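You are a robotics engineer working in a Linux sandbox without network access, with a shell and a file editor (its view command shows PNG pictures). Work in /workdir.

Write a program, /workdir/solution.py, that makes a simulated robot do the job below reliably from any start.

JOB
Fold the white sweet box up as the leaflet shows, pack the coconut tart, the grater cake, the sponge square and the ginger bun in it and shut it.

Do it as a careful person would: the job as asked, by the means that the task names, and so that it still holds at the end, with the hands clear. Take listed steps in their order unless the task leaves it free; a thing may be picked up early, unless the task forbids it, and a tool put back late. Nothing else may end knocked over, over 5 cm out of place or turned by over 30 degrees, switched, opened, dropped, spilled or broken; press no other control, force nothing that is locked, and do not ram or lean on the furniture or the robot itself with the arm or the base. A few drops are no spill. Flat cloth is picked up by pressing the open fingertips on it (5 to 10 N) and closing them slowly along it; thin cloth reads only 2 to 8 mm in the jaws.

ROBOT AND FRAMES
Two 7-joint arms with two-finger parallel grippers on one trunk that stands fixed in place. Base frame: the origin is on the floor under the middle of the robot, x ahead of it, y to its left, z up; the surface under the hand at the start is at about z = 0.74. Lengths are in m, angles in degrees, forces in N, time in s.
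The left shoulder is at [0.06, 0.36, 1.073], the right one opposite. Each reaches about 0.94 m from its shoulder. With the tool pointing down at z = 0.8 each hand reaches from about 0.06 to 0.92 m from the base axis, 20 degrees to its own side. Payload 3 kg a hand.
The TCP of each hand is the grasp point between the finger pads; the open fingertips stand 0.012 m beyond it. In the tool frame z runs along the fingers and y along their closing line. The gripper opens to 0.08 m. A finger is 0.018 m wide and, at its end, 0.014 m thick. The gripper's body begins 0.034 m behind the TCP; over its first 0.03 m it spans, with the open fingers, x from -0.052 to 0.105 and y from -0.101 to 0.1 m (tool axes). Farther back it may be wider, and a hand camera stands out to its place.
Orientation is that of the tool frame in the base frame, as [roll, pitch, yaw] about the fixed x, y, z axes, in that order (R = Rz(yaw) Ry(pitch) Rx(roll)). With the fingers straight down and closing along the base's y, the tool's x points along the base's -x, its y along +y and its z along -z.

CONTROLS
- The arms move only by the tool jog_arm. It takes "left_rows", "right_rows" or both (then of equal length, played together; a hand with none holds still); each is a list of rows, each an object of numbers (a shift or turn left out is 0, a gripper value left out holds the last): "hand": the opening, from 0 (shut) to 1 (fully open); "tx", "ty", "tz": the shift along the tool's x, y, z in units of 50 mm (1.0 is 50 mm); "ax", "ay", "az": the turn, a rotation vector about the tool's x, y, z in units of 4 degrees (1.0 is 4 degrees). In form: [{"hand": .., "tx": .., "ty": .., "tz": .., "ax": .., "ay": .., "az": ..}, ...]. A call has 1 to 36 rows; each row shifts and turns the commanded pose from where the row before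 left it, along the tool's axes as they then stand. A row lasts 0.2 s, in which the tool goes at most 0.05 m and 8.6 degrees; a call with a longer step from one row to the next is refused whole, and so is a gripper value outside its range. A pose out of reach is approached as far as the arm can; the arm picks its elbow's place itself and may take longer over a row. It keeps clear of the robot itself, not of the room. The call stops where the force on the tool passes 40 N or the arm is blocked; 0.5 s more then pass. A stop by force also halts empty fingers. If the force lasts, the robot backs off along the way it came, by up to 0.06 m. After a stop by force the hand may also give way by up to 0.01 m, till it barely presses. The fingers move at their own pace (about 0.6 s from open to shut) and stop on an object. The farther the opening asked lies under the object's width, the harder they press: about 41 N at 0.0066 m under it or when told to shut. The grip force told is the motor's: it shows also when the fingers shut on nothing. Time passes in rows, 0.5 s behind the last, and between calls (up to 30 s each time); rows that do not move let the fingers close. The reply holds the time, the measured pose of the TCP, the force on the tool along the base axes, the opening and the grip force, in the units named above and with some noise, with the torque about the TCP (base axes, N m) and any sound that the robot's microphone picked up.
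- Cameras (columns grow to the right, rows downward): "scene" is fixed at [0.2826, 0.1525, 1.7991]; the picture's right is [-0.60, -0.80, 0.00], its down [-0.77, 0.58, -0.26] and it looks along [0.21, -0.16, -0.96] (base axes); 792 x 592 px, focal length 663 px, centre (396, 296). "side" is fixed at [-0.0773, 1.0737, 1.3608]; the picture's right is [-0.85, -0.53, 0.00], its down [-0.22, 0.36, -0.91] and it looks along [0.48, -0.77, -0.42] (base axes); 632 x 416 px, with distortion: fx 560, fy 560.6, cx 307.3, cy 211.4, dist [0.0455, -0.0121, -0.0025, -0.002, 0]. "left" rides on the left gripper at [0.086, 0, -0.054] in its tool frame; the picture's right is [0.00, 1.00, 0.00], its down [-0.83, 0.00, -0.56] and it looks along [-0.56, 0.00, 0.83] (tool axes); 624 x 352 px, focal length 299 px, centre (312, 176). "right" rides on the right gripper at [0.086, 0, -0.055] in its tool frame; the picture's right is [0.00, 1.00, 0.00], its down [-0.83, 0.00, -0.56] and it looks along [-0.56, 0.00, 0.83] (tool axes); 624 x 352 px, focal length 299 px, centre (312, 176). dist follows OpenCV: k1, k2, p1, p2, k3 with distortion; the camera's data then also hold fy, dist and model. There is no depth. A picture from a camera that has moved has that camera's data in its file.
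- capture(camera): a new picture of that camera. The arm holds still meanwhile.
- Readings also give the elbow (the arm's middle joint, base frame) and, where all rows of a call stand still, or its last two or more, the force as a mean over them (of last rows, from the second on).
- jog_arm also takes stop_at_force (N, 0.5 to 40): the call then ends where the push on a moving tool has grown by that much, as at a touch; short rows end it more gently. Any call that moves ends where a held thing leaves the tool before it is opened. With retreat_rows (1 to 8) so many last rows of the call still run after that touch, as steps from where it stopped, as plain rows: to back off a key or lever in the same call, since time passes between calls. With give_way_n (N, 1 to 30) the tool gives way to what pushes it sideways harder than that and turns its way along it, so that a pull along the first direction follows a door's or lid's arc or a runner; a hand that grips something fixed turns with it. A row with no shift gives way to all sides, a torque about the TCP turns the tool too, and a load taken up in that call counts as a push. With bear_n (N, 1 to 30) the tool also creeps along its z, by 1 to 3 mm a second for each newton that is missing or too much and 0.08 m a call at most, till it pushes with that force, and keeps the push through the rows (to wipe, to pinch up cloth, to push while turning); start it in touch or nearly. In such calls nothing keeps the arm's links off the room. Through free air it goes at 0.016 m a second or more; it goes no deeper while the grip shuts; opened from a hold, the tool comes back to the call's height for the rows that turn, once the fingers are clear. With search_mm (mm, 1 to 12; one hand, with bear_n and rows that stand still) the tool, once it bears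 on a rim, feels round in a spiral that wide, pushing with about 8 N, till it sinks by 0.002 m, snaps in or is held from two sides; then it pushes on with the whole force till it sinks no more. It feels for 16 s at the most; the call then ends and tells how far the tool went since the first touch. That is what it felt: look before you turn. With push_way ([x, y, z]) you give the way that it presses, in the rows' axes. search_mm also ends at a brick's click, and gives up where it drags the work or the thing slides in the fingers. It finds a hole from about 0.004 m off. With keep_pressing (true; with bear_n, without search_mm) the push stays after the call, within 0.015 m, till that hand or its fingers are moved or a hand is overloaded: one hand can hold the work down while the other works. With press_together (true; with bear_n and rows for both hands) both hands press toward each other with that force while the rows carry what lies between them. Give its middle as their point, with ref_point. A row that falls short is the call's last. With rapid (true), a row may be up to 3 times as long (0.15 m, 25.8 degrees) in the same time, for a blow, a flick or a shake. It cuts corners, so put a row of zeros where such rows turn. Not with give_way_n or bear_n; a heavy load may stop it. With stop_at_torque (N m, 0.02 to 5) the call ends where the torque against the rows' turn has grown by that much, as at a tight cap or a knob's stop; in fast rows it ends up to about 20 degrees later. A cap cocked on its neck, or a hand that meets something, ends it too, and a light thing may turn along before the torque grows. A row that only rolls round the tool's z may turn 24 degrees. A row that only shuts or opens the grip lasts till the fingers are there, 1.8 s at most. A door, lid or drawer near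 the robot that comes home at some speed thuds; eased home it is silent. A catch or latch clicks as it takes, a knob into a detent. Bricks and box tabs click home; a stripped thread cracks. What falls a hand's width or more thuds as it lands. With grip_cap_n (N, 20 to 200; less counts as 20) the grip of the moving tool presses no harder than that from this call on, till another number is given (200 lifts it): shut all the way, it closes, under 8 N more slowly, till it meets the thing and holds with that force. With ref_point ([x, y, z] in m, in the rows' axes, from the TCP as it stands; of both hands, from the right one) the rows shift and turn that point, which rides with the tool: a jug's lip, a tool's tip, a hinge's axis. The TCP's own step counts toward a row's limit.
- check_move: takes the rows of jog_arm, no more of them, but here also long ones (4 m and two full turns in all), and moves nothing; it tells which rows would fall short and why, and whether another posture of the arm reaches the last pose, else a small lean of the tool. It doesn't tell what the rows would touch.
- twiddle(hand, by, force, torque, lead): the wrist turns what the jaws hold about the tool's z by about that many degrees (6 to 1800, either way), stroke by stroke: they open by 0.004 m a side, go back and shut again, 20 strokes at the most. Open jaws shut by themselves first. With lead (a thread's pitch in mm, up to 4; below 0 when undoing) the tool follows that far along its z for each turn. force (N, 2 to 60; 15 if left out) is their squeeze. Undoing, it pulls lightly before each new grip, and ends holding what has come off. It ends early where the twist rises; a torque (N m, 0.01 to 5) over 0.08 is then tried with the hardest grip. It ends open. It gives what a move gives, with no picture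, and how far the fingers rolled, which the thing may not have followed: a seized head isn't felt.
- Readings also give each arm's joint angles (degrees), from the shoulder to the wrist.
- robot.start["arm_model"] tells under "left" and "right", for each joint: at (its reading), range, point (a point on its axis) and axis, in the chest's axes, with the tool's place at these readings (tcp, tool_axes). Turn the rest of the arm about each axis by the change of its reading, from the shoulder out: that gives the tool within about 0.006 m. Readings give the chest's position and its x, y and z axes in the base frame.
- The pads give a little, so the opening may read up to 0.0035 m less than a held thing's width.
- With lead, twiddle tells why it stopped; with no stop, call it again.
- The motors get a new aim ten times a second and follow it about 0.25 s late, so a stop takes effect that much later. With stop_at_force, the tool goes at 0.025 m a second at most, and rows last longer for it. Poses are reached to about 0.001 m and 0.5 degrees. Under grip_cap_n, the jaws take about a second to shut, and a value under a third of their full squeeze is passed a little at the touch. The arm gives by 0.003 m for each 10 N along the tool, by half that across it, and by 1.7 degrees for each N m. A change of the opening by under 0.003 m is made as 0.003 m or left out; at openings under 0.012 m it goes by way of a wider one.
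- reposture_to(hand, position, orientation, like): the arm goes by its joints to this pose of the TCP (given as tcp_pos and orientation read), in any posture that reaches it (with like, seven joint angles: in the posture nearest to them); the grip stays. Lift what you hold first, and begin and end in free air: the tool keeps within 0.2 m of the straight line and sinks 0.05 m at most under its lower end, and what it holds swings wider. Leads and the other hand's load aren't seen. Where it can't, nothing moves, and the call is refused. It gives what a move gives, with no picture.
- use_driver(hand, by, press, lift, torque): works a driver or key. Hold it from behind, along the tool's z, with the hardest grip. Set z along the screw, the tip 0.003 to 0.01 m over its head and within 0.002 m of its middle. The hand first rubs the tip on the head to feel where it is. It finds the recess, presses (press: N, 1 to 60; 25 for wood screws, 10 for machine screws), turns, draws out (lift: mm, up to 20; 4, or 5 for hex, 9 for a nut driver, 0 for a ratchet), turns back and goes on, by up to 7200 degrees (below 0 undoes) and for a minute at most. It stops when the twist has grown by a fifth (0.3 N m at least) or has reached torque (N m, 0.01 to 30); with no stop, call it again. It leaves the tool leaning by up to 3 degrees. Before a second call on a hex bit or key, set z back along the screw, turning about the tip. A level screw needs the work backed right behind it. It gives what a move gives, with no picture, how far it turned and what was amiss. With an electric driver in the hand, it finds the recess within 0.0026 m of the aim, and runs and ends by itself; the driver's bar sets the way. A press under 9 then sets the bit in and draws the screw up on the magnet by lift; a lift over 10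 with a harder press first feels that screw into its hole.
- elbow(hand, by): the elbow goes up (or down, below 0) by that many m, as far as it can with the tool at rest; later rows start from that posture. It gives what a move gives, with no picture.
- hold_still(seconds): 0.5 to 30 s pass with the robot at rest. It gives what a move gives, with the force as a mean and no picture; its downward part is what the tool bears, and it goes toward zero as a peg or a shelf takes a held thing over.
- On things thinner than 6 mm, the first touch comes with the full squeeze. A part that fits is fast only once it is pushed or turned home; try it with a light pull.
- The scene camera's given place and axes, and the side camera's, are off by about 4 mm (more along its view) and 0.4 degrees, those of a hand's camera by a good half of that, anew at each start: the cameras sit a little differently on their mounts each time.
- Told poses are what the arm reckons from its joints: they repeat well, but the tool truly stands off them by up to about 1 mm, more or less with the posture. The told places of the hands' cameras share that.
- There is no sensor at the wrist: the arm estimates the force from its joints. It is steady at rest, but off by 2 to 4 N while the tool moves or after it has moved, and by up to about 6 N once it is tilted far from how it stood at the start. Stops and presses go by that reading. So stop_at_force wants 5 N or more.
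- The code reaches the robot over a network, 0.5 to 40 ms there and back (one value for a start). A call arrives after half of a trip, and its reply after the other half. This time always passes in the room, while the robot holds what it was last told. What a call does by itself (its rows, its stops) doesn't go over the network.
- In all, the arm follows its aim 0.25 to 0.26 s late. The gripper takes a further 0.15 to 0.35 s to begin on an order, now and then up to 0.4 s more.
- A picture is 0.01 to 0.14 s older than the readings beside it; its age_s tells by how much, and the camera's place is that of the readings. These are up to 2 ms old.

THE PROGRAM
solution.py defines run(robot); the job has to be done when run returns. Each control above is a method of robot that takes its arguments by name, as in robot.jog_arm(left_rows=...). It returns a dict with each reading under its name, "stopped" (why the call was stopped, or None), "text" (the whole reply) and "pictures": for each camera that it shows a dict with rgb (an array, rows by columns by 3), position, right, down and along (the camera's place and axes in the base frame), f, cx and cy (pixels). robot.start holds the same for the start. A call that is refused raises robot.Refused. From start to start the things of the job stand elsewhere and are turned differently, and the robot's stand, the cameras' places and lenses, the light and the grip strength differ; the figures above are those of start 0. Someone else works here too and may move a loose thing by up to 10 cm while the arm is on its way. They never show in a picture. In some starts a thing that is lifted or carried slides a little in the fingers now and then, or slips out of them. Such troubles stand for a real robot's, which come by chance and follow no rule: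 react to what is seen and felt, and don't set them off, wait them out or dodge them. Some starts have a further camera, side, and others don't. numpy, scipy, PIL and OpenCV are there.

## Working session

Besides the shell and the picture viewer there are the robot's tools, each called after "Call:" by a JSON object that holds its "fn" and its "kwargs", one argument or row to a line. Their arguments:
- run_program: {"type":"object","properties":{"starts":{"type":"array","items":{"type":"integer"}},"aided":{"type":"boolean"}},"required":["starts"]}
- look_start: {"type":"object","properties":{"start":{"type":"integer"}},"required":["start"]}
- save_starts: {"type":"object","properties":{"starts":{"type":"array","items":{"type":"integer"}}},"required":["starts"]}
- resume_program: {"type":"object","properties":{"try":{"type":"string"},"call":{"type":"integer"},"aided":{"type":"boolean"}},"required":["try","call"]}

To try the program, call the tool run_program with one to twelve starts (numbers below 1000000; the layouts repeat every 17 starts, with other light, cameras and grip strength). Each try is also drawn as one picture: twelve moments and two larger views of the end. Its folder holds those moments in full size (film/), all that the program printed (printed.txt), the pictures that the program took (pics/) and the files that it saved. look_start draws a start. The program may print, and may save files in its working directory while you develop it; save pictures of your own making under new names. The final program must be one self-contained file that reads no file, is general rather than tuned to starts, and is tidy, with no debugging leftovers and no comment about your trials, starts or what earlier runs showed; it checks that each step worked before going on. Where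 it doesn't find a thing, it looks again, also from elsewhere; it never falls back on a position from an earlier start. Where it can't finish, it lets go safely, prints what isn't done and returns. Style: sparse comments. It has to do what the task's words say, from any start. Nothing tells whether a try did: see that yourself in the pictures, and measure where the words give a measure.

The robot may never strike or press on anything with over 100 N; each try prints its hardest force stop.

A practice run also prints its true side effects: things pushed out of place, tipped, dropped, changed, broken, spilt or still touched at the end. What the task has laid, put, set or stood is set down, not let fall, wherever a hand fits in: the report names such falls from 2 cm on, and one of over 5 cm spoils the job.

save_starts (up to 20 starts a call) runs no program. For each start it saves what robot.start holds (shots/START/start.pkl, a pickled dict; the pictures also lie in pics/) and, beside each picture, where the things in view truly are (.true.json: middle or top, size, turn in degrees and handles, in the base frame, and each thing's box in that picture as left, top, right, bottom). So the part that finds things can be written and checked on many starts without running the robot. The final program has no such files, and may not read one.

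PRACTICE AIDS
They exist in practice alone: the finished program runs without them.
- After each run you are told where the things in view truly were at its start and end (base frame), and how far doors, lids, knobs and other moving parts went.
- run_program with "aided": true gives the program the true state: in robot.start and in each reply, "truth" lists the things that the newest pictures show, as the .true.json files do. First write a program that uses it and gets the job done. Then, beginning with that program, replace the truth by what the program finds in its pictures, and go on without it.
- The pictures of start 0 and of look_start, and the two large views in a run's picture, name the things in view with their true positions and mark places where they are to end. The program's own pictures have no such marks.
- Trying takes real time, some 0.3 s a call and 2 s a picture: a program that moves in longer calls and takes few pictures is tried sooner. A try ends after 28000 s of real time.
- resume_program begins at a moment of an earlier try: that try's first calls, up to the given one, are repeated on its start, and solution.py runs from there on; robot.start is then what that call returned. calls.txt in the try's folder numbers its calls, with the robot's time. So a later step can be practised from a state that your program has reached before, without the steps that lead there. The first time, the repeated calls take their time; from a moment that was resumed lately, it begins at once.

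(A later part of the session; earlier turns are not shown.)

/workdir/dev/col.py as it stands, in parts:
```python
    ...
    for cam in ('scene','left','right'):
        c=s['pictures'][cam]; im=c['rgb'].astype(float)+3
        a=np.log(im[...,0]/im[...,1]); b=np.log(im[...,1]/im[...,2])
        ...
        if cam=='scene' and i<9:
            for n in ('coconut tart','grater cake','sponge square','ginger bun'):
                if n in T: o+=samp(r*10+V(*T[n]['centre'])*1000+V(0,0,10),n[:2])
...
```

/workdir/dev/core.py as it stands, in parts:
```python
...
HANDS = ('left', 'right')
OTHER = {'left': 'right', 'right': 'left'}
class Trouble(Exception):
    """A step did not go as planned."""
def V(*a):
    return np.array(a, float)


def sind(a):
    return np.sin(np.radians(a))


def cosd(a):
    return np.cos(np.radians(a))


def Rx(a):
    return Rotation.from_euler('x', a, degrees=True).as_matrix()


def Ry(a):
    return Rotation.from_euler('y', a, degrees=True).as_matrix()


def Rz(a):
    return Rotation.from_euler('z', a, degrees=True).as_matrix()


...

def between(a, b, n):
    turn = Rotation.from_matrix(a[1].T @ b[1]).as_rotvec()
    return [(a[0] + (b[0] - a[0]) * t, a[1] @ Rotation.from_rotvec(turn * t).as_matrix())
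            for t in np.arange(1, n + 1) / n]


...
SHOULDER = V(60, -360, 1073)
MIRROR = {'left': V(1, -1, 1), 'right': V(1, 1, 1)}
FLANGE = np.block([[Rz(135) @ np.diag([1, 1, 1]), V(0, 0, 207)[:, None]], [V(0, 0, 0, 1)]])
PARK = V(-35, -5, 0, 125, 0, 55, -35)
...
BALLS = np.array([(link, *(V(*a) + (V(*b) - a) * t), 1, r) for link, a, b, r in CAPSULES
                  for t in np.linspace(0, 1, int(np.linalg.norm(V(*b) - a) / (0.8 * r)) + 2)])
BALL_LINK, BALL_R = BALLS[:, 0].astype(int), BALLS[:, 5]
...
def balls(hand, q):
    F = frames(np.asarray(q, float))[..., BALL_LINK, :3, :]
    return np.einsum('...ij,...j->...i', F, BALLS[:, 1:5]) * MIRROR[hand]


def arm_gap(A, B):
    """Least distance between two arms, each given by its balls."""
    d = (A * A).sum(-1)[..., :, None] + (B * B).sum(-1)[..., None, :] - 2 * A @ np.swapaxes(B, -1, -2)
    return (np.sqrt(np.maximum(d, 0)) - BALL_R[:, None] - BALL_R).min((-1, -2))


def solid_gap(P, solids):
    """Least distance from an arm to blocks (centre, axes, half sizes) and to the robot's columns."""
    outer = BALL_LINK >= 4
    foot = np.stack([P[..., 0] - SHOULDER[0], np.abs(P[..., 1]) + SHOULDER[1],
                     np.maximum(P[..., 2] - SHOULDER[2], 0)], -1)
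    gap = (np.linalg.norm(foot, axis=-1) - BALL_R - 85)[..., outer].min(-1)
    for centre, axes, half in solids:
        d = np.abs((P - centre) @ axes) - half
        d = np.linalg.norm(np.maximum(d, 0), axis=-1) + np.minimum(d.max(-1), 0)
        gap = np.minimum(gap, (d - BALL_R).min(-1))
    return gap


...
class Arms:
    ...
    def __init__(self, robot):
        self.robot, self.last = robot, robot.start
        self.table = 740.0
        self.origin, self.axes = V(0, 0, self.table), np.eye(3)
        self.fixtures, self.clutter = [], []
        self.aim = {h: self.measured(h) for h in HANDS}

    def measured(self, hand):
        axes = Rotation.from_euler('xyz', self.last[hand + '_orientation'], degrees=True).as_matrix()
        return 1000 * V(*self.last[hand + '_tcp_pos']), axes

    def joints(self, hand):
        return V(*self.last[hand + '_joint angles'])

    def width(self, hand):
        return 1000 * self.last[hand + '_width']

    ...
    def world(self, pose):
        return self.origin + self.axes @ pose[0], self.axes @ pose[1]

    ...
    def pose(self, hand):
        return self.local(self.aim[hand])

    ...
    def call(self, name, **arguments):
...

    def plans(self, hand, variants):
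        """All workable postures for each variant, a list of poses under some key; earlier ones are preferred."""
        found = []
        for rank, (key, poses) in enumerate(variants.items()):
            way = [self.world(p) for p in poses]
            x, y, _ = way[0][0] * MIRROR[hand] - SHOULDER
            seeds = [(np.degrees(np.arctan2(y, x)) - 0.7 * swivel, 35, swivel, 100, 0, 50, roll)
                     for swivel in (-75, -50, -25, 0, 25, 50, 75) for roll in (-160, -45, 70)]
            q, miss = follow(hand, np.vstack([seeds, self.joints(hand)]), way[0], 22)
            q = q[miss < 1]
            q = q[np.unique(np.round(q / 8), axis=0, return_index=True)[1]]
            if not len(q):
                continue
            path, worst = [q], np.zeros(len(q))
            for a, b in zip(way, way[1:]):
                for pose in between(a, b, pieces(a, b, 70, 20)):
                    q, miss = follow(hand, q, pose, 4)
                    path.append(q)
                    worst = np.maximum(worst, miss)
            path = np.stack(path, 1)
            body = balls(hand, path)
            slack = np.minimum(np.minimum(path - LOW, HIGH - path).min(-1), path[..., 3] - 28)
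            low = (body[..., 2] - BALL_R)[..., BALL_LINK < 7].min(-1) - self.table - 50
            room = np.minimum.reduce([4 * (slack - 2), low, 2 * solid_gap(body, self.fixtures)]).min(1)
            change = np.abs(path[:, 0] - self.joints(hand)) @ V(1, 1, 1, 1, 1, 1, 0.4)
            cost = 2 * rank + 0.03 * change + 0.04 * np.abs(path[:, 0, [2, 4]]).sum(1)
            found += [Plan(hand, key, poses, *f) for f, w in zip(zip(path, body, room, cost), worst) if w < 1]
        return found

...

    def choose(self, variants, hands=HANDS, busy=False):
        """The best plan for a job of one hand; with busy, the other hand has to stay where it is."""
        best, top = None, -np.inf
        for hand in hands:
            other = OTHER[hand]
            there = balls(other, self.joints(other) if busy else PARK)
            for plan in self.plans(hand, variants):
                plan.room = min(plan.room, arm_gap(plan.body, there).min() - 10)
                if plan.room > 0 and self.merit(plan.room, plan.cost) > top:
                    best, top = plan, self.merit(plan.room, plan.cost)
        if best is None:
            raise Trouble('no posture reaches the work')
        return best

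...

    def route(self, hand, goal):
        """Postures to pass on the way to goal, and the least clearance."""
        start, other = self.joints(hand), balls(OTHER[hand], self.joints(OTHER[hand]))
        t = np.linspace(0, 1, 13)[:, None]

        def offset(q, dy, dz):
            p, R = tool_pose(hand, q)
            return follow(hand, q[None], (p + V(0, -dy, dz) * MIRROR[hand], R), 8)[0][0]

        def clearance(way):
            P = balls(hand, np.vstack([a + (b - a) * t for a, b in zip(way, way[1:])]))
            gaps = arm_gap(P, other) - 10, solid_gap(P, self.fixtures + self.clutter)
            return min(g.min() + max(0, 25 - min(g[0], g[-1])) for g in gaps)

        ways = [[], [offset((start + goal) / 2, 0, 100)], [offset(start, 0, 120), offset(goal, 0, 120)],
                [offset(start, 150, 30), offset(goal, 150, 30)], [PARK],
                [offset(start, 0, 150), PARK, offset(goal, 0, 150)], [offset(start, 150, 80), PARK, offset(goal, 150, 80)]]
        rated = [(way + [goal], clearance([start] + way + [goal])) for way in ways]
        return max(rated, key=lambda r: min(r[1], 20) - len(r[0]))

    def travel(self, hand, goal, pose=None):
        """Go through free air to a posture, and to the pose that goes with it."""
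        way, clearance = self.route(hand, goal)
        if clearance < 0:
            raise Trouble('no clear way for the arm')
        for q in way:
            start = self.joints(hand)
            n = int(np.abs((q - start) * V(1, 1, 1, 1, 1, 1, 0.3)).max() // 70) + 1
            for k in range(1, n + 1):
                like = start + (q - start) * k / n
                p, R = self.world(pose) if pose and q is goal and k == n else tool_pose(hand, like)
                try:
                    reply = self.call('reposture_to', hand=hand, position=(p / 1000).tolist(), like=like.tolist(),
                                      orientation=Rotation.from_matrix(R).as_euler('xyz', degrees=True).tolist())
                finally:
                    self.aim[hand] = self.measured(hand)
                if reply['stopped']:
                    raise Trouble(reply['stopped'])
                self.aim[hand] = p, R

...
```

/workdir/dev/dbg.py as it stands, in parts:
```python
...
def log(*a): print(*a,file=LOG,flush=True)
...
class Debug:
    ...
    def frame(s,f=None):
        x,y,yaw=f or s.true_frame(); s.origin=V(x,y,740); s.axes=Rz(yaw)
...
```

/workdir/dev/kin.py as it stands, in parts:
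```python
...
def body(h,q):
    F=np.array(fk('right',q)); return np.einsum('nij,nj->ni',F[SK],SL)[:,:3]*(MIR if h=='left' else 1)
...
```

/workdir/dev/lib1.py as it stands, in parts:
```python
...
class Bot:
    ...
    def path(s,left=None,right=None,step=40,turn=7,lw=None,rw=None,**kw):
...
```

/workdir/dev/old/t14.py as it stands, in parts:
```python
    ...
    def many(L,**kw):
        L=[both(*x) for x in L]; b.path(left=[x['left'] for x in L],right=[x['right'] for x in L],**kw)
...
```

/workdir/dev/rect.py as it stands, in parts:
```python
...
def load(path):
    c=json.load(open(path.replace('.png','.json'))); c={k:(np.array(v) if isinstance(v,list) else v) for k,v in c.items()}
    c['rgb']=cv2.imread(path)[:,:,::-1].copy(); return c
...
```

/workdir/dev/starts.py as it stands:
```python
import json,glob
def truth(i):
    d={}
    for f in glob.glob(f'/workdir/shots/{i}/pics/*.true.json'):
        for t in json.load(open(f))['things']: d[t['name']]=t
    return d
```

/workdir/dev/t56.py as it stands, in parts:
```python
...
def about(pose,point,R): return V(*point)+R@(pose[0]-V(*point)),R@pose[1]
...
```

```bash
cd /workdir && df -h . | tail -1 && mkdir -p src && cp dev/core.py src/a_core.py && python - <<'E'
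import re
s=open('src/a_core.py').read()
s=s.replace('''def Rx(a):
    return Rotation.from_euler('x', a, degrees=True).as_matrix()


def Ry(a):
    return Rotation.from_euler('y', a, degrees=True).as_matrix()


def Rz(a):
    return Rotation.from_euler('z', a, degrees=True).as_matrix()
''','''def spin(axis, a):
    """The turn about a unit axis, by one angle or by each of many."""
    K, a = np.cross(np.eye(3), axis), np.asarray(a, float)[..., None, None]
    return np.eye(3) + sind(a) * K + (1 - cosd(a)) * (K @ K)


def Rx(a):
    return spin((1, 0, 0), a)


def Ry(a):
    return spin((0, 1, 0), a)


def Rz(a):
    return spin((0, 0, 1), a)


def span(a, b, step):
    """Even steps from a to b, without a."""
    return np.linspace(a, b, int(np.ceil(abs(b - a) / step)) + 1)[1:]
''')
s=s.replace('''def between(a, b, n):''','''def about(pose, point, R):
    return V(*point) + R @ (pose[0] - V(*point)), R @ pose[1]


def between(a, b, n):''')
s=s.replace("FLANGE = np.block([[Rz(135) @ np.diag([1, 1, 1]), V(0, 0, 207)","FLANGE = np.block([[Rz(135), V(0, 0, 207)")
s=s.replace('''def solid_gap(P, solids):
    """Least distance from an arm to blocks (centre, axes, half sizes) and to the robot's columns."""
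    outer = BALL_LINK >= 4
    foot = np.stack([P[..., 0] - SHOULDER[0], np.abs(P[..., 1]) + SHOULDER[1],
                     np.maximum(P[..., 2] - SHOULDER[2], 0)], -1)
    gap = (np.linalg.norm(foot, axis=-1) - BALL_R - 85)[..., outer].min(-1)
    for centre, axes, half in solids:
        d = np.abs((P - centre) @ axes) - half
        d = np.linalg.norm(np.maximum(d, 0), axis=-1) + np.minimum(d.max(-1), 0)
        gap = np.minimum(gap, (d - BALL_R).min(-1))
    return gap
''','''def block_gap(P, blocks):
    """Distance from each point to the nearest of some blocks (centre, axes, half sizes)."""
    gap = np.full(P.shape[:-1], 1e3)
    for centre, axes, half in blocks:
        d = np.abs((P - centre) @ axes) - half
        gap = np.minimum(gap, np.linalg.norm(np.maximum(d, 0), axis=-1) + np.minimum(d.max(-1), 0))
    return gap


def solid_gap(P, blocks):
    """Least distance from an arm to some blocks and to the robot's columns."""
    foot = np.stack([P[..., 0] - SHOULDER[0], np.abs(P[..., 1]) + SHOULDER[1],
                     np.maximum(P[..., 2] - SHOULDER[2], 0)], -1)
    column = np.where(BALL_LINK >= 4, np.linalg.norm(foot, axis=-1) - 85, 1e3)
    return (np.minimum(column, block_gap(P, blocks)) - BALL_R).min(-1)
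''')
s=s.replace('''        self.table = 740.0
        self.origin, self.axes = V(0, 0, self.table), np.eye(3)
        self.fixtures, self.clutter = [], []
        self.aim = {h: self.measured(h) for h in HANDS}
''','''        self.table, self.spot = 740.0, V(0, 0, 0)
        self.things = {}
        self.aim = {h: self.measured(h) for h in HANDS}

    @property
    def origin(self):
        return V(*self.spot[:2], self.table)

    @property
    def axes(self):
        return Rz(self.spot[2])

    def blocks(self, but=()):
        """What stands on the table."""
        return [block for name, block in self.things.items() if name not in but]
''')
s=s.replace('''    def plans(self, hand, variants):
        """All workable postures for each variant, a list of poses under some key; earlier ones are preferred."""
        found = []
''','''    def plans(self, hand, variants, near=()):
        """All workable postures for each variant, a list of poses under some key; earlier ones are preferred."""
        found, blocks = [], self.blocks(but=('tray', 'lid', *near))
''')
s=s.replace("2 * solid_gap(body, self.fixtures)","2 * solid_gap(body, blocks)").replace("solid_gap(P, self.fixtures + self.clutter)","solid_gap(P, self.blocks())")
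s=s.replace("for f, w in zip(zip(path, body, room, cost), worst) if w < 1]\n        return found","for f, w in zip(zip(path, body, room, cost), worst) if w < 1]\n        return sorted((p for p in found if p.room > 0), key=lambda p: -self.merit(p.room, p.cost))")
a=s.index('    def choose(self'); b=s.index('    def route(self')
s=s[:a]+'''    def choose(self, variants, hands=HANDS, busy=False, near=()):
        """The best plan for a job of one hand; with busy, the other hand has to stay where it is."""
        found = []
        for hand in hands:
            there = balls(OTHER[hand], self.joints(OTHER[hand]) if busy else PARK)
            for plan in self.plans(hand, variants, near):
                plan.room = min(plan.room, arm_gap(plan.body, there).min() - 10)
                found += [plan] * int(plan.room > 0)
        if not found:
            raise Trouble('no posture reaches the work')
        return max(found, key=lambda p: self.merit(p.room, p.cost))

    def choose_pair(self, hand, own, *others, together=False):
        """The best plans for one hand that holds the work and for each job of the other hand meanwhile."""
        holds = self.plans(hand, own)
        jobs = [self.plans(OTHER[hand], variants) for variants in others if holds]
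        best, top = None, -np.inf
        for hold in holds:
            if self.merit(hold.room, hold.cost) <= top:
                break
            works = [self.partner(hold, plans, together) for plans in jobs]
            room = min([hold.room] + [room for room, _ in works])
            merit = self.merit(room, hold.cost + np.mean([work.cost for _, work in works])) if room > 0 else -np.inf
            if merit > top:
                best, top = (room, [hold] + [work for _, work in works]), merit
        if best is None:
            raise Trouble('no two postures reach the work together')
        for plan in best[1]:
            plan.room = best[0]
        return best[1]

    def partner(self, hold, plans, together):
        """Which of the plans goes best with the other hand's, and the room that they leave."""
        def moments(plan):
            return plan.body[np.linspace(0, len(plan.body) - 1, 5).round().astype(int)]

        best, top = (0, None), -np.inf
        for plan in plans:
            if self.merit(plan.room, plan.cost) <= top:
                break
            gap = arm_gap(moments(plan), moments(hold)) if together else arm_gap(plan.body, hold.body[-1])
            room = min(plan.room, gap.min() - 10)
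            if room > 0 and self.merit(room, plan.cost) > top:
                best, top = (room, plan), self.merit(room, plan.cost)
        return best

'''+s[b:]
open('src/a_core.py','w').write(s)
E
cat > src/b_box.py <<'E'


# ---------------------------------------------------------------- the blank

def both(half):
    """An outline that is the same on either side of the v axis."""
    return half + [(-u, v) for u, v in half[::-1]]


WING = [(77, 142), (85, 144), (92, 149), (100, 157), (110, 172), (118, 187), (118, 277), (77, 291)]
# name: (parent, a point of its crease, the way it runs from there, outline on the flat blank)
PANELS = {'base': (None, None, None, both([(81.5, -86.5), (81.5, 86.5)])),
          'front': ('base', (0, -86.5), -90, both([(82, -135.5), (82, -86.5)])),
          'top': ('front', (0, -135.5), -90, both([(78, -141.5), (78, -135.5)])),
          'inner': ('top', (0, -141.5), -90, both([(75, -188), (78, -141.5)])),
          'back': ('base', (0, 86.5), 90, both([(81, 86.5), (81, 135.5)])),
          'lid': ('back', (0, 135.5), 90, both([(77, 135.5), (77, 298)])),
          'flap': ('lid', (0, 298), 90, both([(72, 298), (60, 338)]))}
SIDES = {1: 'far', -1: 'near'}
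ENDS = {1: 'back', -1: 'front'}
PANELS.update({
    f'{side} {part}': (parent, (s * point[0], point[1]), way, [(s * u, v) for u, v in outline])
    for s, side in SIDES.items() for part, parent, point, way, outline in (
        ('side', 'base', (81.5, 0), 90 - 90 * s, [(81.5, -83), (130, -83), (130, 84), (81.5, 84)]),
        ('back ear', side + ' side', (0, 84), 90, [(84, 84), (128, 84), (128, 120), (118, 140), (84, 140)]),
        ('front ear', side + ' side', (0, -83), -90, [(84, -142), (118, -142), (128, -122), (128, -83), (84, -83)]),
        ('wing', 'lid', (77, 0), 90 - 90 * s, WING))})
CREASES = list(PANELS)[1:]
LID = ('back', 'lid', 'flap', 'far wing', 'near wing')
SLABS = {name: np.array([(u, v, z) for z in (0, 3) for u, v in panel[3]], float) for name, panel in PANELS.items()}


def folded(name, angles):
    """The transform that takes a panel from its place on the flat blank to its place at these crease angles."""
    parent, point, way, _ = PANELS[name]
    if parent is None:
        return np.eye(4)
    return folded(parent, angles) @ hinge(V(*point, 1.5), spin((sind(way), -cosd(way), 0), angles.get(name, 0)))


def hinge(point, R):
    T = np.zeros(R.shape[:-2] + (4, 4))
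    T[..., :3, :3], T[..., :3, 3], T[..., 3, 3] = R, point - R @ point, 1
    return T


def riding(name, angles, pose):
    """Where a pose that is given on the flat blank ends up when it rides on a panel."""
    T = folded(name, angles)
    return T[:3, 3] + T[:3, :3] @ pose[0], T[:3, :3] @ pose[1]


def spot_on(name, angles, u, v, z):
    return riding(name, angles, (V(u, v, z), np.eye(3)))[0]


def corners(angles):
    """The corners of each panel in the work frame."""
    return {name: SLABS[name] @ T[:3, :3].T + T[:3, 3] for name in PANELS for T in [folded(name, angles)]}


def rim_points():
    """Points along the edges of both faces of each panel, with what tells the edge's outward side."""
    rows = []
    for k, (name, panel) in enumerate(PANELS.items()):
        outline = np.array(panel[3], float)
        for a, b in zip(outline, np.roll(outline, -1, 0)):
            n = int(np.linalg.norm(b - a) / 7)
            for t in (np.arange(n) + 0.5) / max(n, 1):
                p = a + (b - a) * t
                rows += [(k, [(*p, z, 1), (*(p + (b - a) / n / 4), z, 1), (*p, 3 - z, 1), (*outline.mean(0), 1.5, 1)])
                         for z in (0, 3)]
    return np.array([k for k, _ in rows]), np.array([points for _, points in rows])


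RIM_PANEL, RIM = rim_points()
E
cat > src/c_sight.py <<'E'


# ---------------------------------------------------------------- seeing

# log(red / green) and log(green / blue), less those of the table in the same picture
HUES = {'table': (0, 0), 'card': (-0.59, -0.08), 'wood': (-0.36, 0.24), 'coconut tart': (-0.16, 0.33),
        'grater cake': (0.11, -0.37), 'sponge square': (-0.34, 0.73), 'ginger bun': (-0.21, 0.17)}
CAMERAS = ('scene', 'left', 'right')
LENS = V(86, 0, -54)
SLOPE = 26.8


def grid(*axes):
    return np.stack(np.meshgrid(*axes, indexing='ij'), -1).reshape(-1, len(axes)).astype(float)


def prism(outline, low, high):
    return np.array([(*p, z) for p in outline for z in (low, high)], float)


def disc(r):
    return [(r * cosd(a), r * sind(a)) for a in range(0, 360, 15)]


def oblong(a, b):
    return grid((-a / 2, a / 2), (-b / 2, b / 2))


# name: (the part of it that has its colour, openings to try on it, its place in the box)
SWEETS = {'coconut tart': (prism(disc(20.5), 19, 19), (48, 45, 42), (34, 36)),
          'grater cake': (prism(oblong(43, 43), 17, 20), (44.5, 40.5, 37.5), (-34, 36)),
          'sponge square': (prism(oblong(45.5, 45.5), 0, 19), (45.5, 42.5, 39.5), (34, -32)),
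          'ginger bun': (np.vstack([prism(disc(25.5), 0, 12), prism(disc(21), 20, 20)]), (48, 45, 42), (-34, -32))}


class View:
    """A picture whose pixels are sorted by hue; fix is the camera's shift and turn off its told place."""

    def __init__(self, camera, picture, fix):
        self.camera, self.fix = camera, fix
        self.eye = 1000 * V(*picture['position'])
        self.axes = np.array([picture[k] for k in ('right', 'down', 'along')], float).T
        self.f, self.centre = picture['f'], V(picture['cx'], picture['cy']) - 0.5
        rgb = cv2.GaussianBlur(np.float32(picture['rgb']), (0, 0), 0.8) + 3
        hue = np.log(rgb[..., :2] / rgb[..., 1:])
        red = (hue[..., 0] > 0.48) & (np.abs(hue[..., 1] - 0.12) < 0.15)
        cast = np.median(hue[red], 0) if red.mean() > 0.02 else V(0.63, 0.12)
        self.kind = np.argmin([((hue - np.float32(cast + h)) ** 2).sum(-1) for h in HUES.values()], 0)
        self.tint = np.float32(rgb[..., 0] - rgb[..., 1] * np.exp(cast[0] + HUES['card'][0]))
        self.clear = rgb[..., 0] > 30

    def project(self, P, fix=None):
        """Pixels and depths of points."""
        fix = self.fix if fix is None else fix
        d = (P - self.eye) @ self.axes - fix[..., :3]
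        d = d - np.cross(np.radians(fix[..., 3:]), d)
        depth = np.maximum(d[..., 2], 10)
        return np.clip(self.centre + self.f * d[..., :2] / depth[..., None], -9e3, 9e3), depth

    def cover(self, solids):
        """The pixels that some convex solids cover."""
        mask = np.zeros(self.kind.shape, np.uint8)
        for P in solids:
            cv2.fillConvexPoly(mask, cv2.convexHull(np.int32(16 * self.project(P)[0])), 1, shift=4)
        return mask > 0

    def hide(self, centres, radii):
        mask = np.zeros(self.kind.shape, np.uint8)
        for p, depth, r in zip(*self.project(centres), radii):
            if depth > r + 20:
                slant = np.hypot(1, np.linalg.norm(p - self.centre) / self.f)
                cv2.circle(mask, tuple(map(int, p)), int(self.f * slant * r / np.sqrt(depth ** 2 - r ** 2)), 1, -1)
        self.clear &= mask == 0

    def votes(self, *kinds):
        """1 where one of these kinds shows, -1 where another does, 0 where nothing can be seen."""
        return np.float32(np.where(np.isin(self.kind, [list(HUES).index(k) for k in kinds]), 1, -1) * self.clear)

    @staticmethod
    def read(image, pixels, smooth=False):
        flat = np.float32(pixels).reshape(-1, pixels.shape[-2], 2)
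        values = cv2.remap(np.float32(image), flat, None, cv2.INTER_LINEAR if smooth else cv2.INTER_NEAREST)
        return values.reshape(pixels.shape[:-1])

    def outline(self, points, solids):
        """Which rim points lie on the silhouette, with their pixels, outward normals and pixels to the mm."""
        pixels, depth = self.project(points)
        p, ahead, mate, middle = pixels.transpose(1, 0, 2)
        scale = self.f / depth[:, 0]
        run = np.linalg.norm(ahead - p, axis=1)
        normal = (ahead - p)[:, ::-1] * (1, -1) / (run[:, None] + 1e-9)
        normal *= np.sign(((p - middle) * normal).sum(1))[:, None]
        probe = p[:, None] + normal[:, None] * V(-3, 2, 3.5, 5)[:, None]
        keep = ((((p - mate) * normal).sum(1) >= 0) & (run > 0.5 * scale) & (depth[:, 0] > 40)
                & self.read(self.clear, probe).all(1) & ~self.read(self.cover(solids), probe[:, 1:]).any(1))
        return np.flatnonzero(keep), p[keep], normal[keep], scale[keep]

    def edges(self, p, normal, reach):
        """How far along each normal the card gives way to a coloured ground; nan where it doesn't."""
        steps = np.arange(-26, 26.1, 0.5)
        line = p[:, None] + normal[:, None] * steps[:, None]
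        tint = self.read(self.tint, line, True)
        rise, inner, at_ = tint[:, 6:] - tint[:, :-6], tint[:, :-6], steps[3:-3]
        clear = self.read(self.clear, line)
        good = (np.abs(at_) <= reach[:, None] + 1) & (inner < rise) & (clear[:, 6:] * clear[:, :-6] > 0)
        k = np.argmax(rise * good * (1 - 0.3 * np.abs(at_) / reach[:, None]), 1).clip(4, len(at_) - 5)
        near = k[:, None] + np.arange(-4, 5)
        top = np.take_along_axis(rise, near, 1)
        weight = np.maximum(top - 0.7 * top.max(1, keepdims=True), 0) + 1e-9
        found = (top[:, 4] > 12) & good[np.arange(len(k)), k]
        return np.where(found, (at_[near] * weight).sum(1) / weight.sum(1), np.nan)


class Eyes(Arms):
    """Keeps track of the box, of its crease angles and of what stands round it."""

    def __init__(self, robot):
        super().__init__(robot)
        self.angles = dict.fromkeys(CREASES, 0.0)
        self.doubt = dict.fromkeys(CREASES, 0.3)
        self.fix = {camera: np.zeros(6) for camera in CAMERAS}
        self.edge, self.sweets = 0.0, {}

    def view(self, camera):
        view = View(camera, self.call('capture', camera=camera)['pictures'][camera], self.fix[camera])
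        for hand in HANDS:
            if hand != camera:
                view.hide(balls(hand, self.joints(hand))[:-8], BALL_R[:-8] + 8)
            p, R = self.measured(hand)
            finger = np.vstack([grid((-11, 11), (-2, 16), [14]), grid((-15, 15), (-2, 32), [-30])])
            view.clear &= ~view.cover([p + ((finger + (0, self.width(hand) / 2, 0)) * (1, s, 1)) @ R.T for s in (1, -1)])
        return view

    def views(self, *hands):
        views = [self.view(camera) for camera in ('scene', *hands)]
        if 'leaflet' in self.things:
            centre, axes, half = self.things['leaflet']
            for view in views:
                view.clear &= ~view.cover([centre + (grid(*[(-1, 1)] * 3) * (half + (0, 12, 6))) @ axes.T])
        return views

    def solids(self, angles):
        return [self.origin + P @ self.axes.T for P in corners(angles).values()]

    def search(self, views, kinds, inside, outside, *ranges):
        """Where, within ranges of x, y and yaw, a pattern of points fits the pictures best, and how well."""
        points = np.vstack([inside, outside])
        weight = np.r_[np.full(len(inside), 0.5 / len(inside)), np.full(len(outside), -0.5 / len(outside))]
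        votes = [view.votes(*kinds) for view in views]
        axes = [np.arange(low, high + 1, step) for (low, high), step in zip(ranges, (15, 15, 7))]
        for steps in ((4, 4, 2), (1, 1, 0.5), None):
            places = grid(axes[0], axes[1], [self.table])[:, None]
            scores = np.array([sum(view.read(vote, view.project(places + points @ Rz(yaw).T)[0]) @ weight
                                   for view, vote in zip(views, votes)) for yaw in axes[2]])
            i, j = np.unravel_index(np.argmax(scores), scores.shape)
            best = V(*places[j, 0, :2], axes[2][i])
            axes = steps and [b + step * np.arange(-3, 4) for b, step in zip(best, steps)]
        return best, scores[i, j]

    def search_box(self, views, *ranges):
        parts = corners(self.angles).values()
        inside = np.vstack([P.mean(0) + (P[:len(P) // 2] - P.mean(0)) * k for P in parts for k in (0.35, 0.75)])
        plan = np.zeros((400, 400), np.uint8)
        for P in parts:
            cv2.fillConvexPoly(plan, cv2.convexHull(np.int32(P[:, :2] / 2 + 200)), 1)
        ring = cv2.findContours(cv2.dilate(plan, np.ones((13, 13))), cv2.RETR_EXTERNAL, cv2.CHAIN_APPROX_NONE)[0][0]
        ring = 2.0 * (ring[::10, 0] - 200)
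        self.spot = self.search(views, ['card'], inside, np.c_[ring, np.zeros(len(ring))], *ranges)[0]

    def scan(self, views, name):
        """Set a crease to the angle at which the box covers most card and least table."""
        votes = [view.votes('card') for view in views]
        usual = self.angles[name]
        self.angles[name] = max([usual, *range(0, 113, 7)], key=lambda a: -3 * abs(a - usual) + sum(
            vote[view.cover(solids)].sum() for solids in [self.solids({**self.angles, name: a})]
            for view, vote in zip(views, votes)))

    def rim(self, states):
        """The rim points in the base frame for each row of x, y, yaw and crease angles."""
        angles = dict(zip(CREASES, states[:, 3:].T))
        T = hinge(np.zeros(3), Rz(states[:, 2]))
        T[:, :2, 3], T[:, 2, 3] = states[:, :2], self.table
        return np.stack([T @ folded(name, angles) for name in PANELS], 1)[..., :3, :]

    def fit(self, views, loose=(), calibrate=False):
        """Fit the box's silhouette to the edges in the pictures; gives the share of it that was found."""
        n = 3 + len(CREASES)
        state = np.r_[self.spot, list(self.angles.values()), np.ravel(list(self.fix.values()))]
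        prior = np.r_[state[:n], np.zeros(18) if calibrate else state[n:]]
        mount = np.outer((4, 2.5, 2.5), (1, 1, 1.5, 0.1, 0.1, 0.1)).ravel()
        sigma = np.r_[20, 20, 10, [15 if c in loose else self.doubt[c] for c in CREASES], mount / (1 if calibrate else 6)]
        for reach in (10, 7, 5, 3, 2, 2):
            states = state + np.vstack([0 * state, 0.01 * np.eye(len(state))])
            T = self.rim(states[:, :n])
            points = np.einsum('nij,nkj->nki', T[0, RIM_PANEL], RIM)
            solids = [P @ M[:, :3].T + M[:, 3] for P, M in zip(SLABS.values(), T[0])]
            A, b, hits = [np.diag(1 / sigma)], [(prior - state) / sigma], []
            for view in views:
                index, p, normal, scale = view.outline(points, solids)
                if not len(index):
                    continue
                miss = view.edges(p, normal, np.clip(reach * scale, 2, 22)) / scale
                noise = np.hypot(0.7, 0.5 / scale)
                hits += list(np.abs(miss) < 2.5 * noise)
                k = n + 6 * CAMERAS.index(view.camera)
                moves = view.project(np.einsum('snij,nj->sni', T[:, RIM_PANEL[index]], RIM[index, 0]),
                                     states[:, None, k:k + 6])[0]
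                J = ((moves[1:] - moves[0]) * normal).sum(-1).T / 0.01 / scale[:, None]
                weight = np.nan_to_num(1 / (2 * noise) / np.hypot(1, miss / np.maximum(0.4 * reach, noise)))
                A.append(J * weight[:, None])
                b.append(np.nan_to_num(miss) * weight)
            A = np.vstack(A)
            spread = np.linalg.inv(A.T @ A)
            state = state + spread @ A.T @ np.concatenate(b)
        self.spot, self.angles = state[:3], dict(zip(CREASES, np.maximum(state[3:n], 0)))
        self.spread = dict(zip(('x', 'y', 'yaw', *CREASES), np.sqrt(np.diag(spread))))
        if calibrate:
            for camera, fix in zip(CAMERAS, state[n:].reshape(3, 6)):
                self.fix[camera][:] = fix
        return np.mean(hits) if len(hits) > 25 else 0.0

    def look(self, *hands, loose=(), views=None):
        """Measure the box, and anew the loose creases; gives how far it is from where it was thought to be."""
        views = views or self.views(*hands)
        spot, angles = self.spot.copy(), dict(self.angles)
        for attempt in range(3):
            if attempt:
                self.spot, self.angles = spot.copy(), dict(angles)
            if attempt == 2:
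                self.search_box(views, *[(x - d, x + d) for x, d in zip(spot, (135, 135, 49))])
            for name in loose if attempt else ():
                self.scan(views, name)
            share = self.fit(views, loose)
            if not attempt and share > 0.6:
                for name in loose:
                    self.scan(views, name)
                share = self.fit(views, loose) if loose else share
            if share > 0.6:
                self.note_box()
                return np.linalg.norm((self.spot - spot) * (1, 1, 2))
        self.spot, self.angles = spot, angles
        raise Trouble('the box does not look as it should')

    def expect(self, name, angle, doubt=3.0):
        self.angles[name], self.doubt[name] = angle, doubt
        self.note_box()

    def note_box(self):
        parts = corners(self.angles)
        for name, names in (('lid', LID), ('tray', set(PANELS) - set(LID))):
            P = np.vstack([parts[k] for k in names])
            low, high = P.min(0), P.max(0) + (0, 0, 15)
            self.things[name] = self.origin + self.axes @ (low + high) / 2, self.axes, (high - low) / 2

    def find_leaflet(self, views):
        up = V(sind(SLOPE), 0, cosd(SLOPE))
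        inside = grid([0], np.linspace(-195, 195, 14), [0])[:, None] + np.outer((12, 35, 90, 150), up)
        ends = grid([0], (-226, 226), [0])[:, None] + np.outer(np.linspace(0, 150, 10), up)
        outside = np.vstack([grid([-12], np.linspace(-200, 200, 30), [0]), ends.reshape(-1, 3)])
        (x, y, yaw), score = self.search(views, ['card'], inside.reshape(-1, 3), outside,
                                         (self.edge + 250, 1050), (-250, 600), (-35, 35))
        if score > 0.4:
            axes = Rz(yaw) @ Ry(SLOPE)
            self.things['leaflet'] = V(x, y, self.table) + axes @ (20, 0, 150), axes, V(20, 210, 150)
        return score > 0.4

    def find_board(self, views):
        inside = np.vstack([grid((-38, 38), np.linspace(-150, 150, 14), [12]), grid((-20, 0, 20), (-154, 154), [12])])
        outside = np.vstack([grid((-60, 60), np.linspace(-150, 150, 14), [3]), grid((-30, 0, 30), (-175, 175), [3])])
        (x, y, yaw), score = self.search(views, ['wood'], inside, outside, (self.edge + 40, 900), (-500, 250), (0, 180))
        if score > 0.4:
            self.things['board'] = V(x, y, self.table + 6), Rz(yaw), V(47.5, 162.5, 6)
        return score > 0.4

    def find_edge(self, views):
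        x = np.arange(150, 650, 4)
        P = grid(x, np.arange(-100, 500, 20), [self.table]).reshape(len(x), -1, 3)
        votes = sum(view.read(view.votes('table') + view.votes('table', 'card'), view.project(P)[0]) for view in views)
        self.edge = x[np.argmin(np.cumsum(votes.sum(1)))] + 2.0

    def in_box(self, point):
        u, v, _ = np.abs(self.axes.T @ (V(*point[:2], self.table) - self.origin))
        return u < 66 and v < 66

    def ground(self, x, y):
        """The height of what a sweet stands on there."""
        on_board = 'board' in self.things and block_gap(V(x, y, self.table + 6), [self.things['board']]) < 0
        return self.table + (3 if self.in_box((x, y)) else 12 if on_board else 0)

    def find_sweet(self, views, name, around=None):
        """Look for a sweet all over the table, or round a point; notes where it stands and how it is turned."""
        ranges = [(c - 30, c + 30) for c in around[:2]] if around is not None else [(self.edge, 950), (-600, 600)]
        inside = prism(disc(13)[::3] + disc(6)[::6], 26, 26)[::2]
        spot, score = self.search(views, [name], inside, prism(disc(40)[::2], 26, 26)[::2], *ranges, (0, 0))
        votes = [view.votes(name) for view in views]

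        def covered(spot):
            solid = V(*spot[:2], self.ground(*spot[:2])) + SWEETS[name][0] @ Rz(spot[2]).T
            return sum(vote[view.cover([solid])].sum() for view, vote in zip(views, votes))

        if score < 0.55:
            return False
        for step in (4, 2, 1, 0.5):
            spot = max((V(*spot[:2], spot[2] + a) for a in np.arange(-4, 5) * 2.5 * step), key=covered)
            for _ in range(4):
                spot = max((spot + step * V(*d, 0) for d in ((0, 0), (1, 0), (-1, 0), (0, 1), (0, -1))), key=covered)
        self.sweets[name] = V(*spot[:2], self.ground(*spot[:2])), spot[2]
        self.things[name] = self.sweets[name][0] + (0, 0, 10), np.eye(3), V(24, 24, 10)
        return True
E
cat > src/off.py <<'E'
import sys,pickle,time,json,os; sys.path.insert(0,'/workdir/dev')
os.environ['OPENBLAS_NUM_THREADS']='1'
from starts import truth
for f in ('a_core','b_box','c_sight','d_steps'):
    if os.path.exists(f'/workdir/src/{f}.py'): exec(compile(open(f'/workdir/src/{f}.py').read(),f'/workdir/src/{f}.py','exec'))
np.set_printoptions(suppress=True, precision=1, linewidth=200)
BOX=[(533,143,5),(382,224,-16),(517,191,50),(500,208,-7),(650,253,14),(615,233,-31),(603,341,6),(593,156,24),(594,172,26),(636,156,10),(635,219,5),(574,115,11),(570,195,19),(597,219,11),(564,172,41),(601,178,-2),(609,234,-19)]
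def bot(i,cls=None):
    class R:
        start=pickle.load(open(f'/workdir/shots/{i}/start.pkl','rb'))
        Refused=KeyError
        def capture(camera): return R.start
    return (cls or Eyes)(R)
E
cat > /tmp/v1.py <<'E'
exec(open('/workdir/src/off.py').read())
ims=[]; W={}
for i in range(17):
    b=bot(i); t=time.time(); vs=b.views(*HANDS); b.find_edge(vs); b.search_box(vs,(300,780),(-30,480),(-70,70)); s0=b.spot.copy(); t1=time.time(); sh=b.fit(vs,calibrate=True); t2=time.time()
    v=vs[0]; im=b.robot.start['pictures']['scene']['rgb'][...,::-1].copy(); im[~v.clear]//=2
    for w in vs: w.clear&=~w.cover(b.solids(b.angles))
    ok=b.find_leaflet(vs),b.find_board(vs),[b.find_sweet(vs,n) for n in SWEETS]; T=truth(i)
    print(i,b.edge,s0-BOX[i],b.spot-BOX[i],'%.2f'%sh,'%.1f %.1f %.1f'%(t1-t,t2-t1,time.time()-t2),ok,[str((b.sweets[n][0][:2]-V(*T[n]['centre'][:2])*1000).round()) for n in b.sweets if n in T])
    for k,(c,A,h) in b.things.items(): cv2.polylines(im,[cv2.convexHull(np.int32(v.project(c+(grid(*[(-1,1)]*3)*h)@A.T)[0]))],True,(0,255,0),2)
    cv2.polylines(im,[np.int32(v.project(np.array([(b.edge,y,740) for y in (-300,600)]))[0])],False,(255,255,0),2)
    ims.append(cv2.resize(im,None,fx=.4,fy=.4,interpolation=cv2.INTER_AREA)); W[i]=(b.edge,b.things)
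while len(ims)%5: ims.append(ims[0]*0)
cv2.imwrite('/tmp/m.png',np.vstack([np.hstack(ims[i:i+5]) for i in range(0,len(ims),5)])); pickle.dump(W,open('/workdir/src/world.pkl','wb'))
E
python /tmp/v1.py; python -c "
exec(open('/workdir/src/off.py').read()); print(BALLS[-10:])"
```

```text
/dev/vda        252G  1.9G   80G   3% /
0 424.0 [ 5.  1. -1.] [ 2.2  1.1 -0.4] 0.72 2.3 0.1 2.3 (np.True_, np.True_, [True, True, True, True]) ['[2. 1.]', '[2. 2.]', '[2. 2.]', '[4. 2.]']
1 220.0 [409.  68.  21.] [407.   68.6  20.5] 0.13 2.1 0.1 2.9 (np.True_, np.True_, [True, True, True, True]) ['[-1.  0.]', '[-2.  0.]', '[-1.  0.]', '[-1. -2.]']
2 316.0 [ 0.  0. -1.] [ 2.8 -3.6  0.4] 0.70 2.3 0.1 2.3 (np.True_, np.True_, [True, True, True, True]) ['[-1. -1.]', '[-2. -1.]', '[ 1. -0.]', '[ 15. -19.]']
3 316.0 [ 3.  -6.   0.5] [ 3.5 -0.4 -0. ] 0.67 1.9 0.1 2.4 (np.True_, np.True_, [True, True, True, True]) ['[0. 2.]', '[1. 4.]', '[3. 2.]', '[1. 1.]']
4 408.0 [ 0.  3. -1.] [ 1.6 -4.8 -0.1] 0.52 1.9 0.1 2.0 (np.True_, np.True_, [True, True, True, True]) ['[-2. -2.]', '[-3.  2.]', '[2. 1.]', '[ 2. -0.]']
5 416.0 [3. 0. 0.] [-1.6 -1.1 -0.1] 0.75 1.8 0.1 1.9 (np.True_, np.True_, [True, True, True, True]) ['[-15.   6.]', '[-6.  6.]', '[-2.  7.]', '[2. 2.]']
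6 416.0 [ 2. -2.  0.] [ 1.7  0.4 -0.1] 0.56 1.9 0.1 2.0 (np.True_, np.True_, [True, True, True, True]) ['[1. 6.]', '[5. 8.]', '[6. 8.]', '[1. 7.]']
7 372.0 [1. 0. 0.] [-0.9  0.8 -0.5] 0.77 1.8 0.1 1.9 (np.True_, np.True_, [True, True, True, True]) ['[-6. -2.]', '[-6. -3.]', '[-6.  0.]', '[-12.  -4.]']
8 416.0 [ 6.  -4.   0.5] [ 3.6 -0.2  0.1] 0.50 1.7 0.1 2.0 (np.True_, np.True_, [True, True, True, True]) ['[2. 0.]', '[3. 0.]', '[4. 5.]', '[3. 3.]']
9 412.0 [-5.  -2.   0.5] [-0.9 -2.5  0.3] 0.47 2.1 0.1 1.9 (np.True_, np.True_, [True, True, True, True]) ['[13. -1.]', '[4. 1.]', '[5. 3.]', '[7. 0.]']
10 372.0 [ 5.  10.  -0.5] [ 0.4  1.2 -0. ] 0.65 1.7 0.1 1.7 (np.True_, np.True_, [True, True, True, True]) ['[0. 6.]', '[-2.  1.]', '[-6.  2.]', '[-4. -3.]']
11 356.0 [2.  5.  0.5] [-0.6  0.3  0.1] 0.59 1.6 0.1 1.8 (np.True_, np.True_, [True, True, True, True]) ['[-6.  0.]', '[-6. -2.]', '[-6.  0.]', '[2. 4.]']
12 312.0 [ 0. -5.  0.] [ 0.8 -1.7  0.2] 0.82 1.7 0.1 2.0 (np.True_, np.True_, [True, True, True, True]) ['[-5.  3.]', '[-3.  1.]', '[13. -4.]', '[12. -3.]']
13 360.0 [-1. -3.  1.] [-1.  -4.3  0.4] 0.56 2.2 0.1 2.6 (np.True_, np.True_, [True, True, True, True]) ['[-3.  6.]', '[-8.  6.]', '[-2.  6.]', '[20. -5.]']
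14 372.0 [4. 4. 0.] [ 2.1 -0.9 -0. ] 0.28 2.4 0.1 2.7 (np.True_, np.True_, [True, True, True, True]) ['[-1. -3.]', '[-8. -7.]', '[ 0. -6.]', '[ 8. -4.]']
15 416.0 [ 2. -1.  0.] [-0.8 -1.1  0.2] 0.79 2.6 0.1 2.1 (np.True_, np.True_, [True, True, True, True]) ['[ 4. -1.]', '[-0.  3.]', '[-5.  6.]', '[-2.  8.]']
16 460.0 [3.  2.  0.5] [-6.8 -0.9 -0.1] 0.29 1.8 0.1 1.6 (np.True_, np.True_, [True, True, True, True]) ['[-34. -10.]', '[-17.   9.]', '[-15.   7.]', '[-27.   0.]']
[[  7.  -38.    0.  -58.    1.   22. ]
 [  7.  -38.    0.  -75.    1.   22. ]
 [  7.    0.  -40.   -3.    1.   15. ]
 [  7.    0.  -28.6  -3.    1.   15. ]
 [  7.    0.  -17.1  -3.    1.   15. ]
 [  7.    0.   -5.7  -3.    1.   15. ]
 [  7.    0.    5.7  -3.    1.   15. ]
 [  7.    0.   17.1  -3.    1.   15. ]
 [  7.    0.   28.6  -3.    1.   15. ]
 [  7.    0.   40.   -3.    1.   15. ]]
```

View /tmp/m.png

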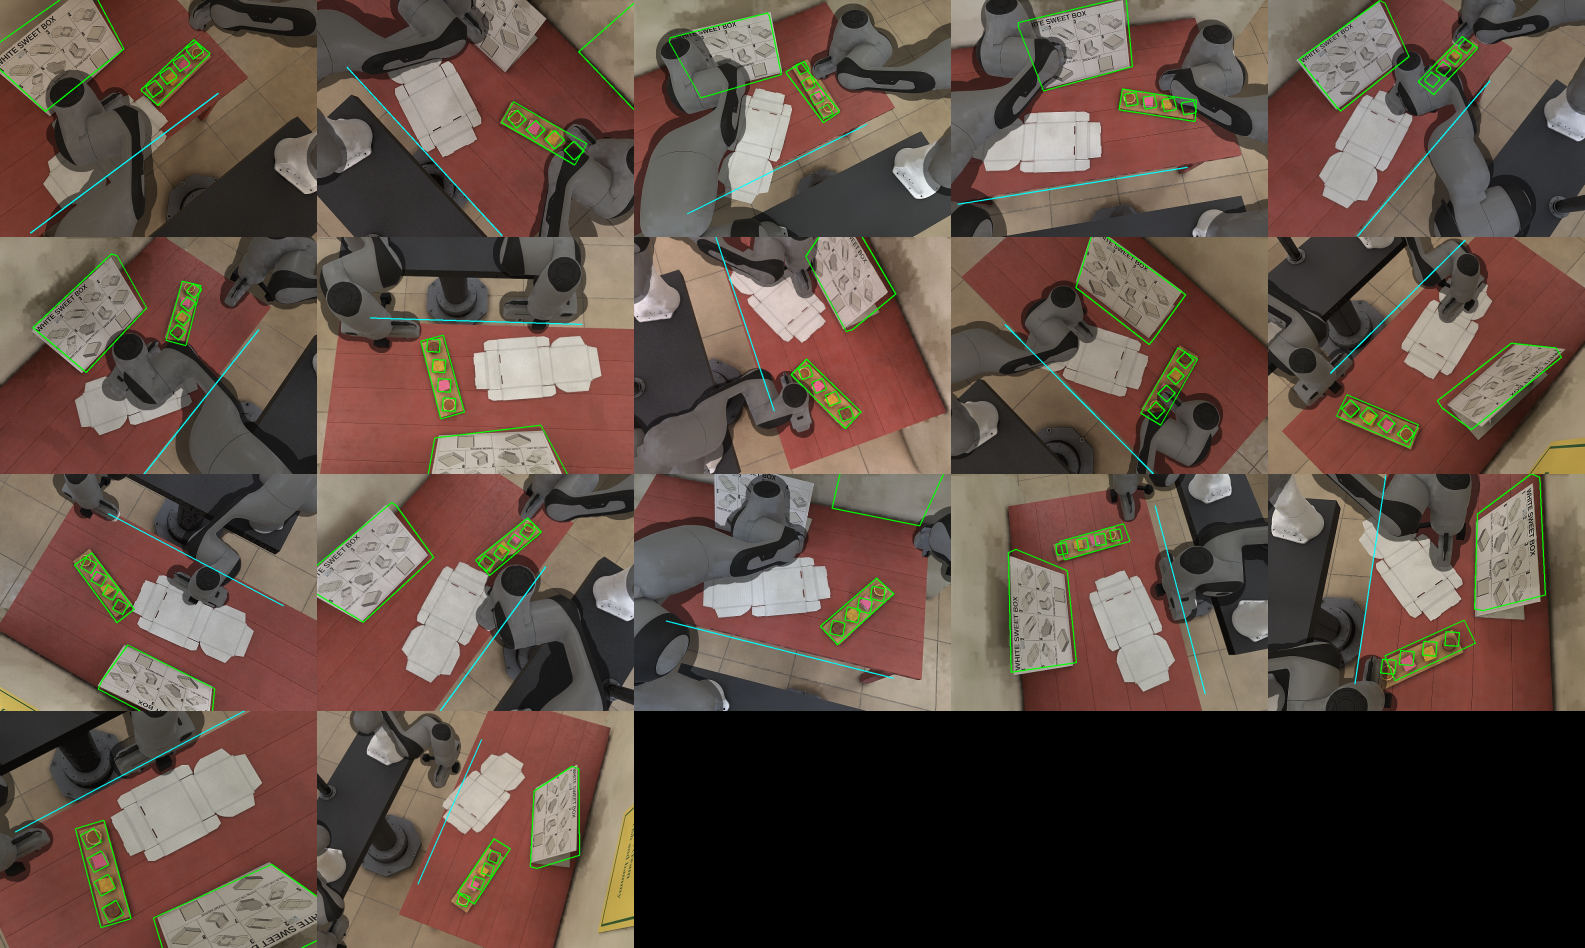

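```bash
cd /workdir && cat >> src/off.py <<'E'
def draw(b,view,rgb,k=2,reach=3):
    im=rgb[...,::-1].copy(); im[~view.clear]//=2; im=cv2.resize(im,None,fx=k,fy=k,interpolation=cv2.INTER_CUBIC)
    T=b.rim(np.r_[b.spot,list(b.angles.values())][None]); pts=np.einsum('nij,nkj->nki',T[0,RIM_PANEL],RIM)
    for P in b.solids(b.angles):
        n=len(P)//2; cv2.polylines(im,[np.int32((view.project(P[n:])[0]+.5)*k*8)],True,(255,200,0),1,cv2.LINE_AA,3)
    i,p,nr,sc=view.outline(pts,b.solids(b.angles))
    if len(i):
      m=view.edges(p,nr,np.clip(reach*sc,2,22))
      for q,n,d,s in zip(p,nr,m,sc):
        col=(255,0,255) if np.isnan(d) else (0,255,0) if abs(d/s)<2.5*np.hypot(.7,.5/s) else (0,255,255)
        cv2.circle(im,tuple(map(int,(q+.5+n*np.nan_to_num(d))*k)),2,col,-1)
    return im
E
cat > /tmp/v2.py <<'E'
exec(open('/workdir/src/off.py').read())
ims=[]
for i in (6,16):
    b=bot(i); vs=b.views(*HANDS); b.spot=V(*BOX[i]); print(b.fit(vs,calibrate=True),b.spot,b.fix)
    ims.append([draw(b,v,b.robot.start['pictures'][v.camera]['rgb'],1) for v in vs])
cv2.imwrite('/tmp/m.png',np.vstack([np.hstack([cv2.copyMakeBorder(a,0,592-a.shape[0],0,0,0) for a in r[:2]]) for r in ims]))
E
python /tmp/v2.py
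```

```text
0.5591397849462365 [604.7 341.4   5.9] {'scene': array([ 3.5,  2. , 32.6, -0.4, -0.4, -0.5]), 'left': array([-5.4, -7.7, 10.5,  0.7, -0.6,  0.2]), 'right': array([ 4.1,  6.4, -5. , -0.4,  0.4,  0.4])}
0.2835820895522388 [602.2 233.1 -19.1] {'scene': array([-4.8, -0.5,  0.9,  0.1, -1.4,  0.3]), 'left': array([ 0.4, -4.8, 23.7,  0.4, -0.1, -0.3]), 'right': array([0., 0., 0., 0., 0., 0.])}
```

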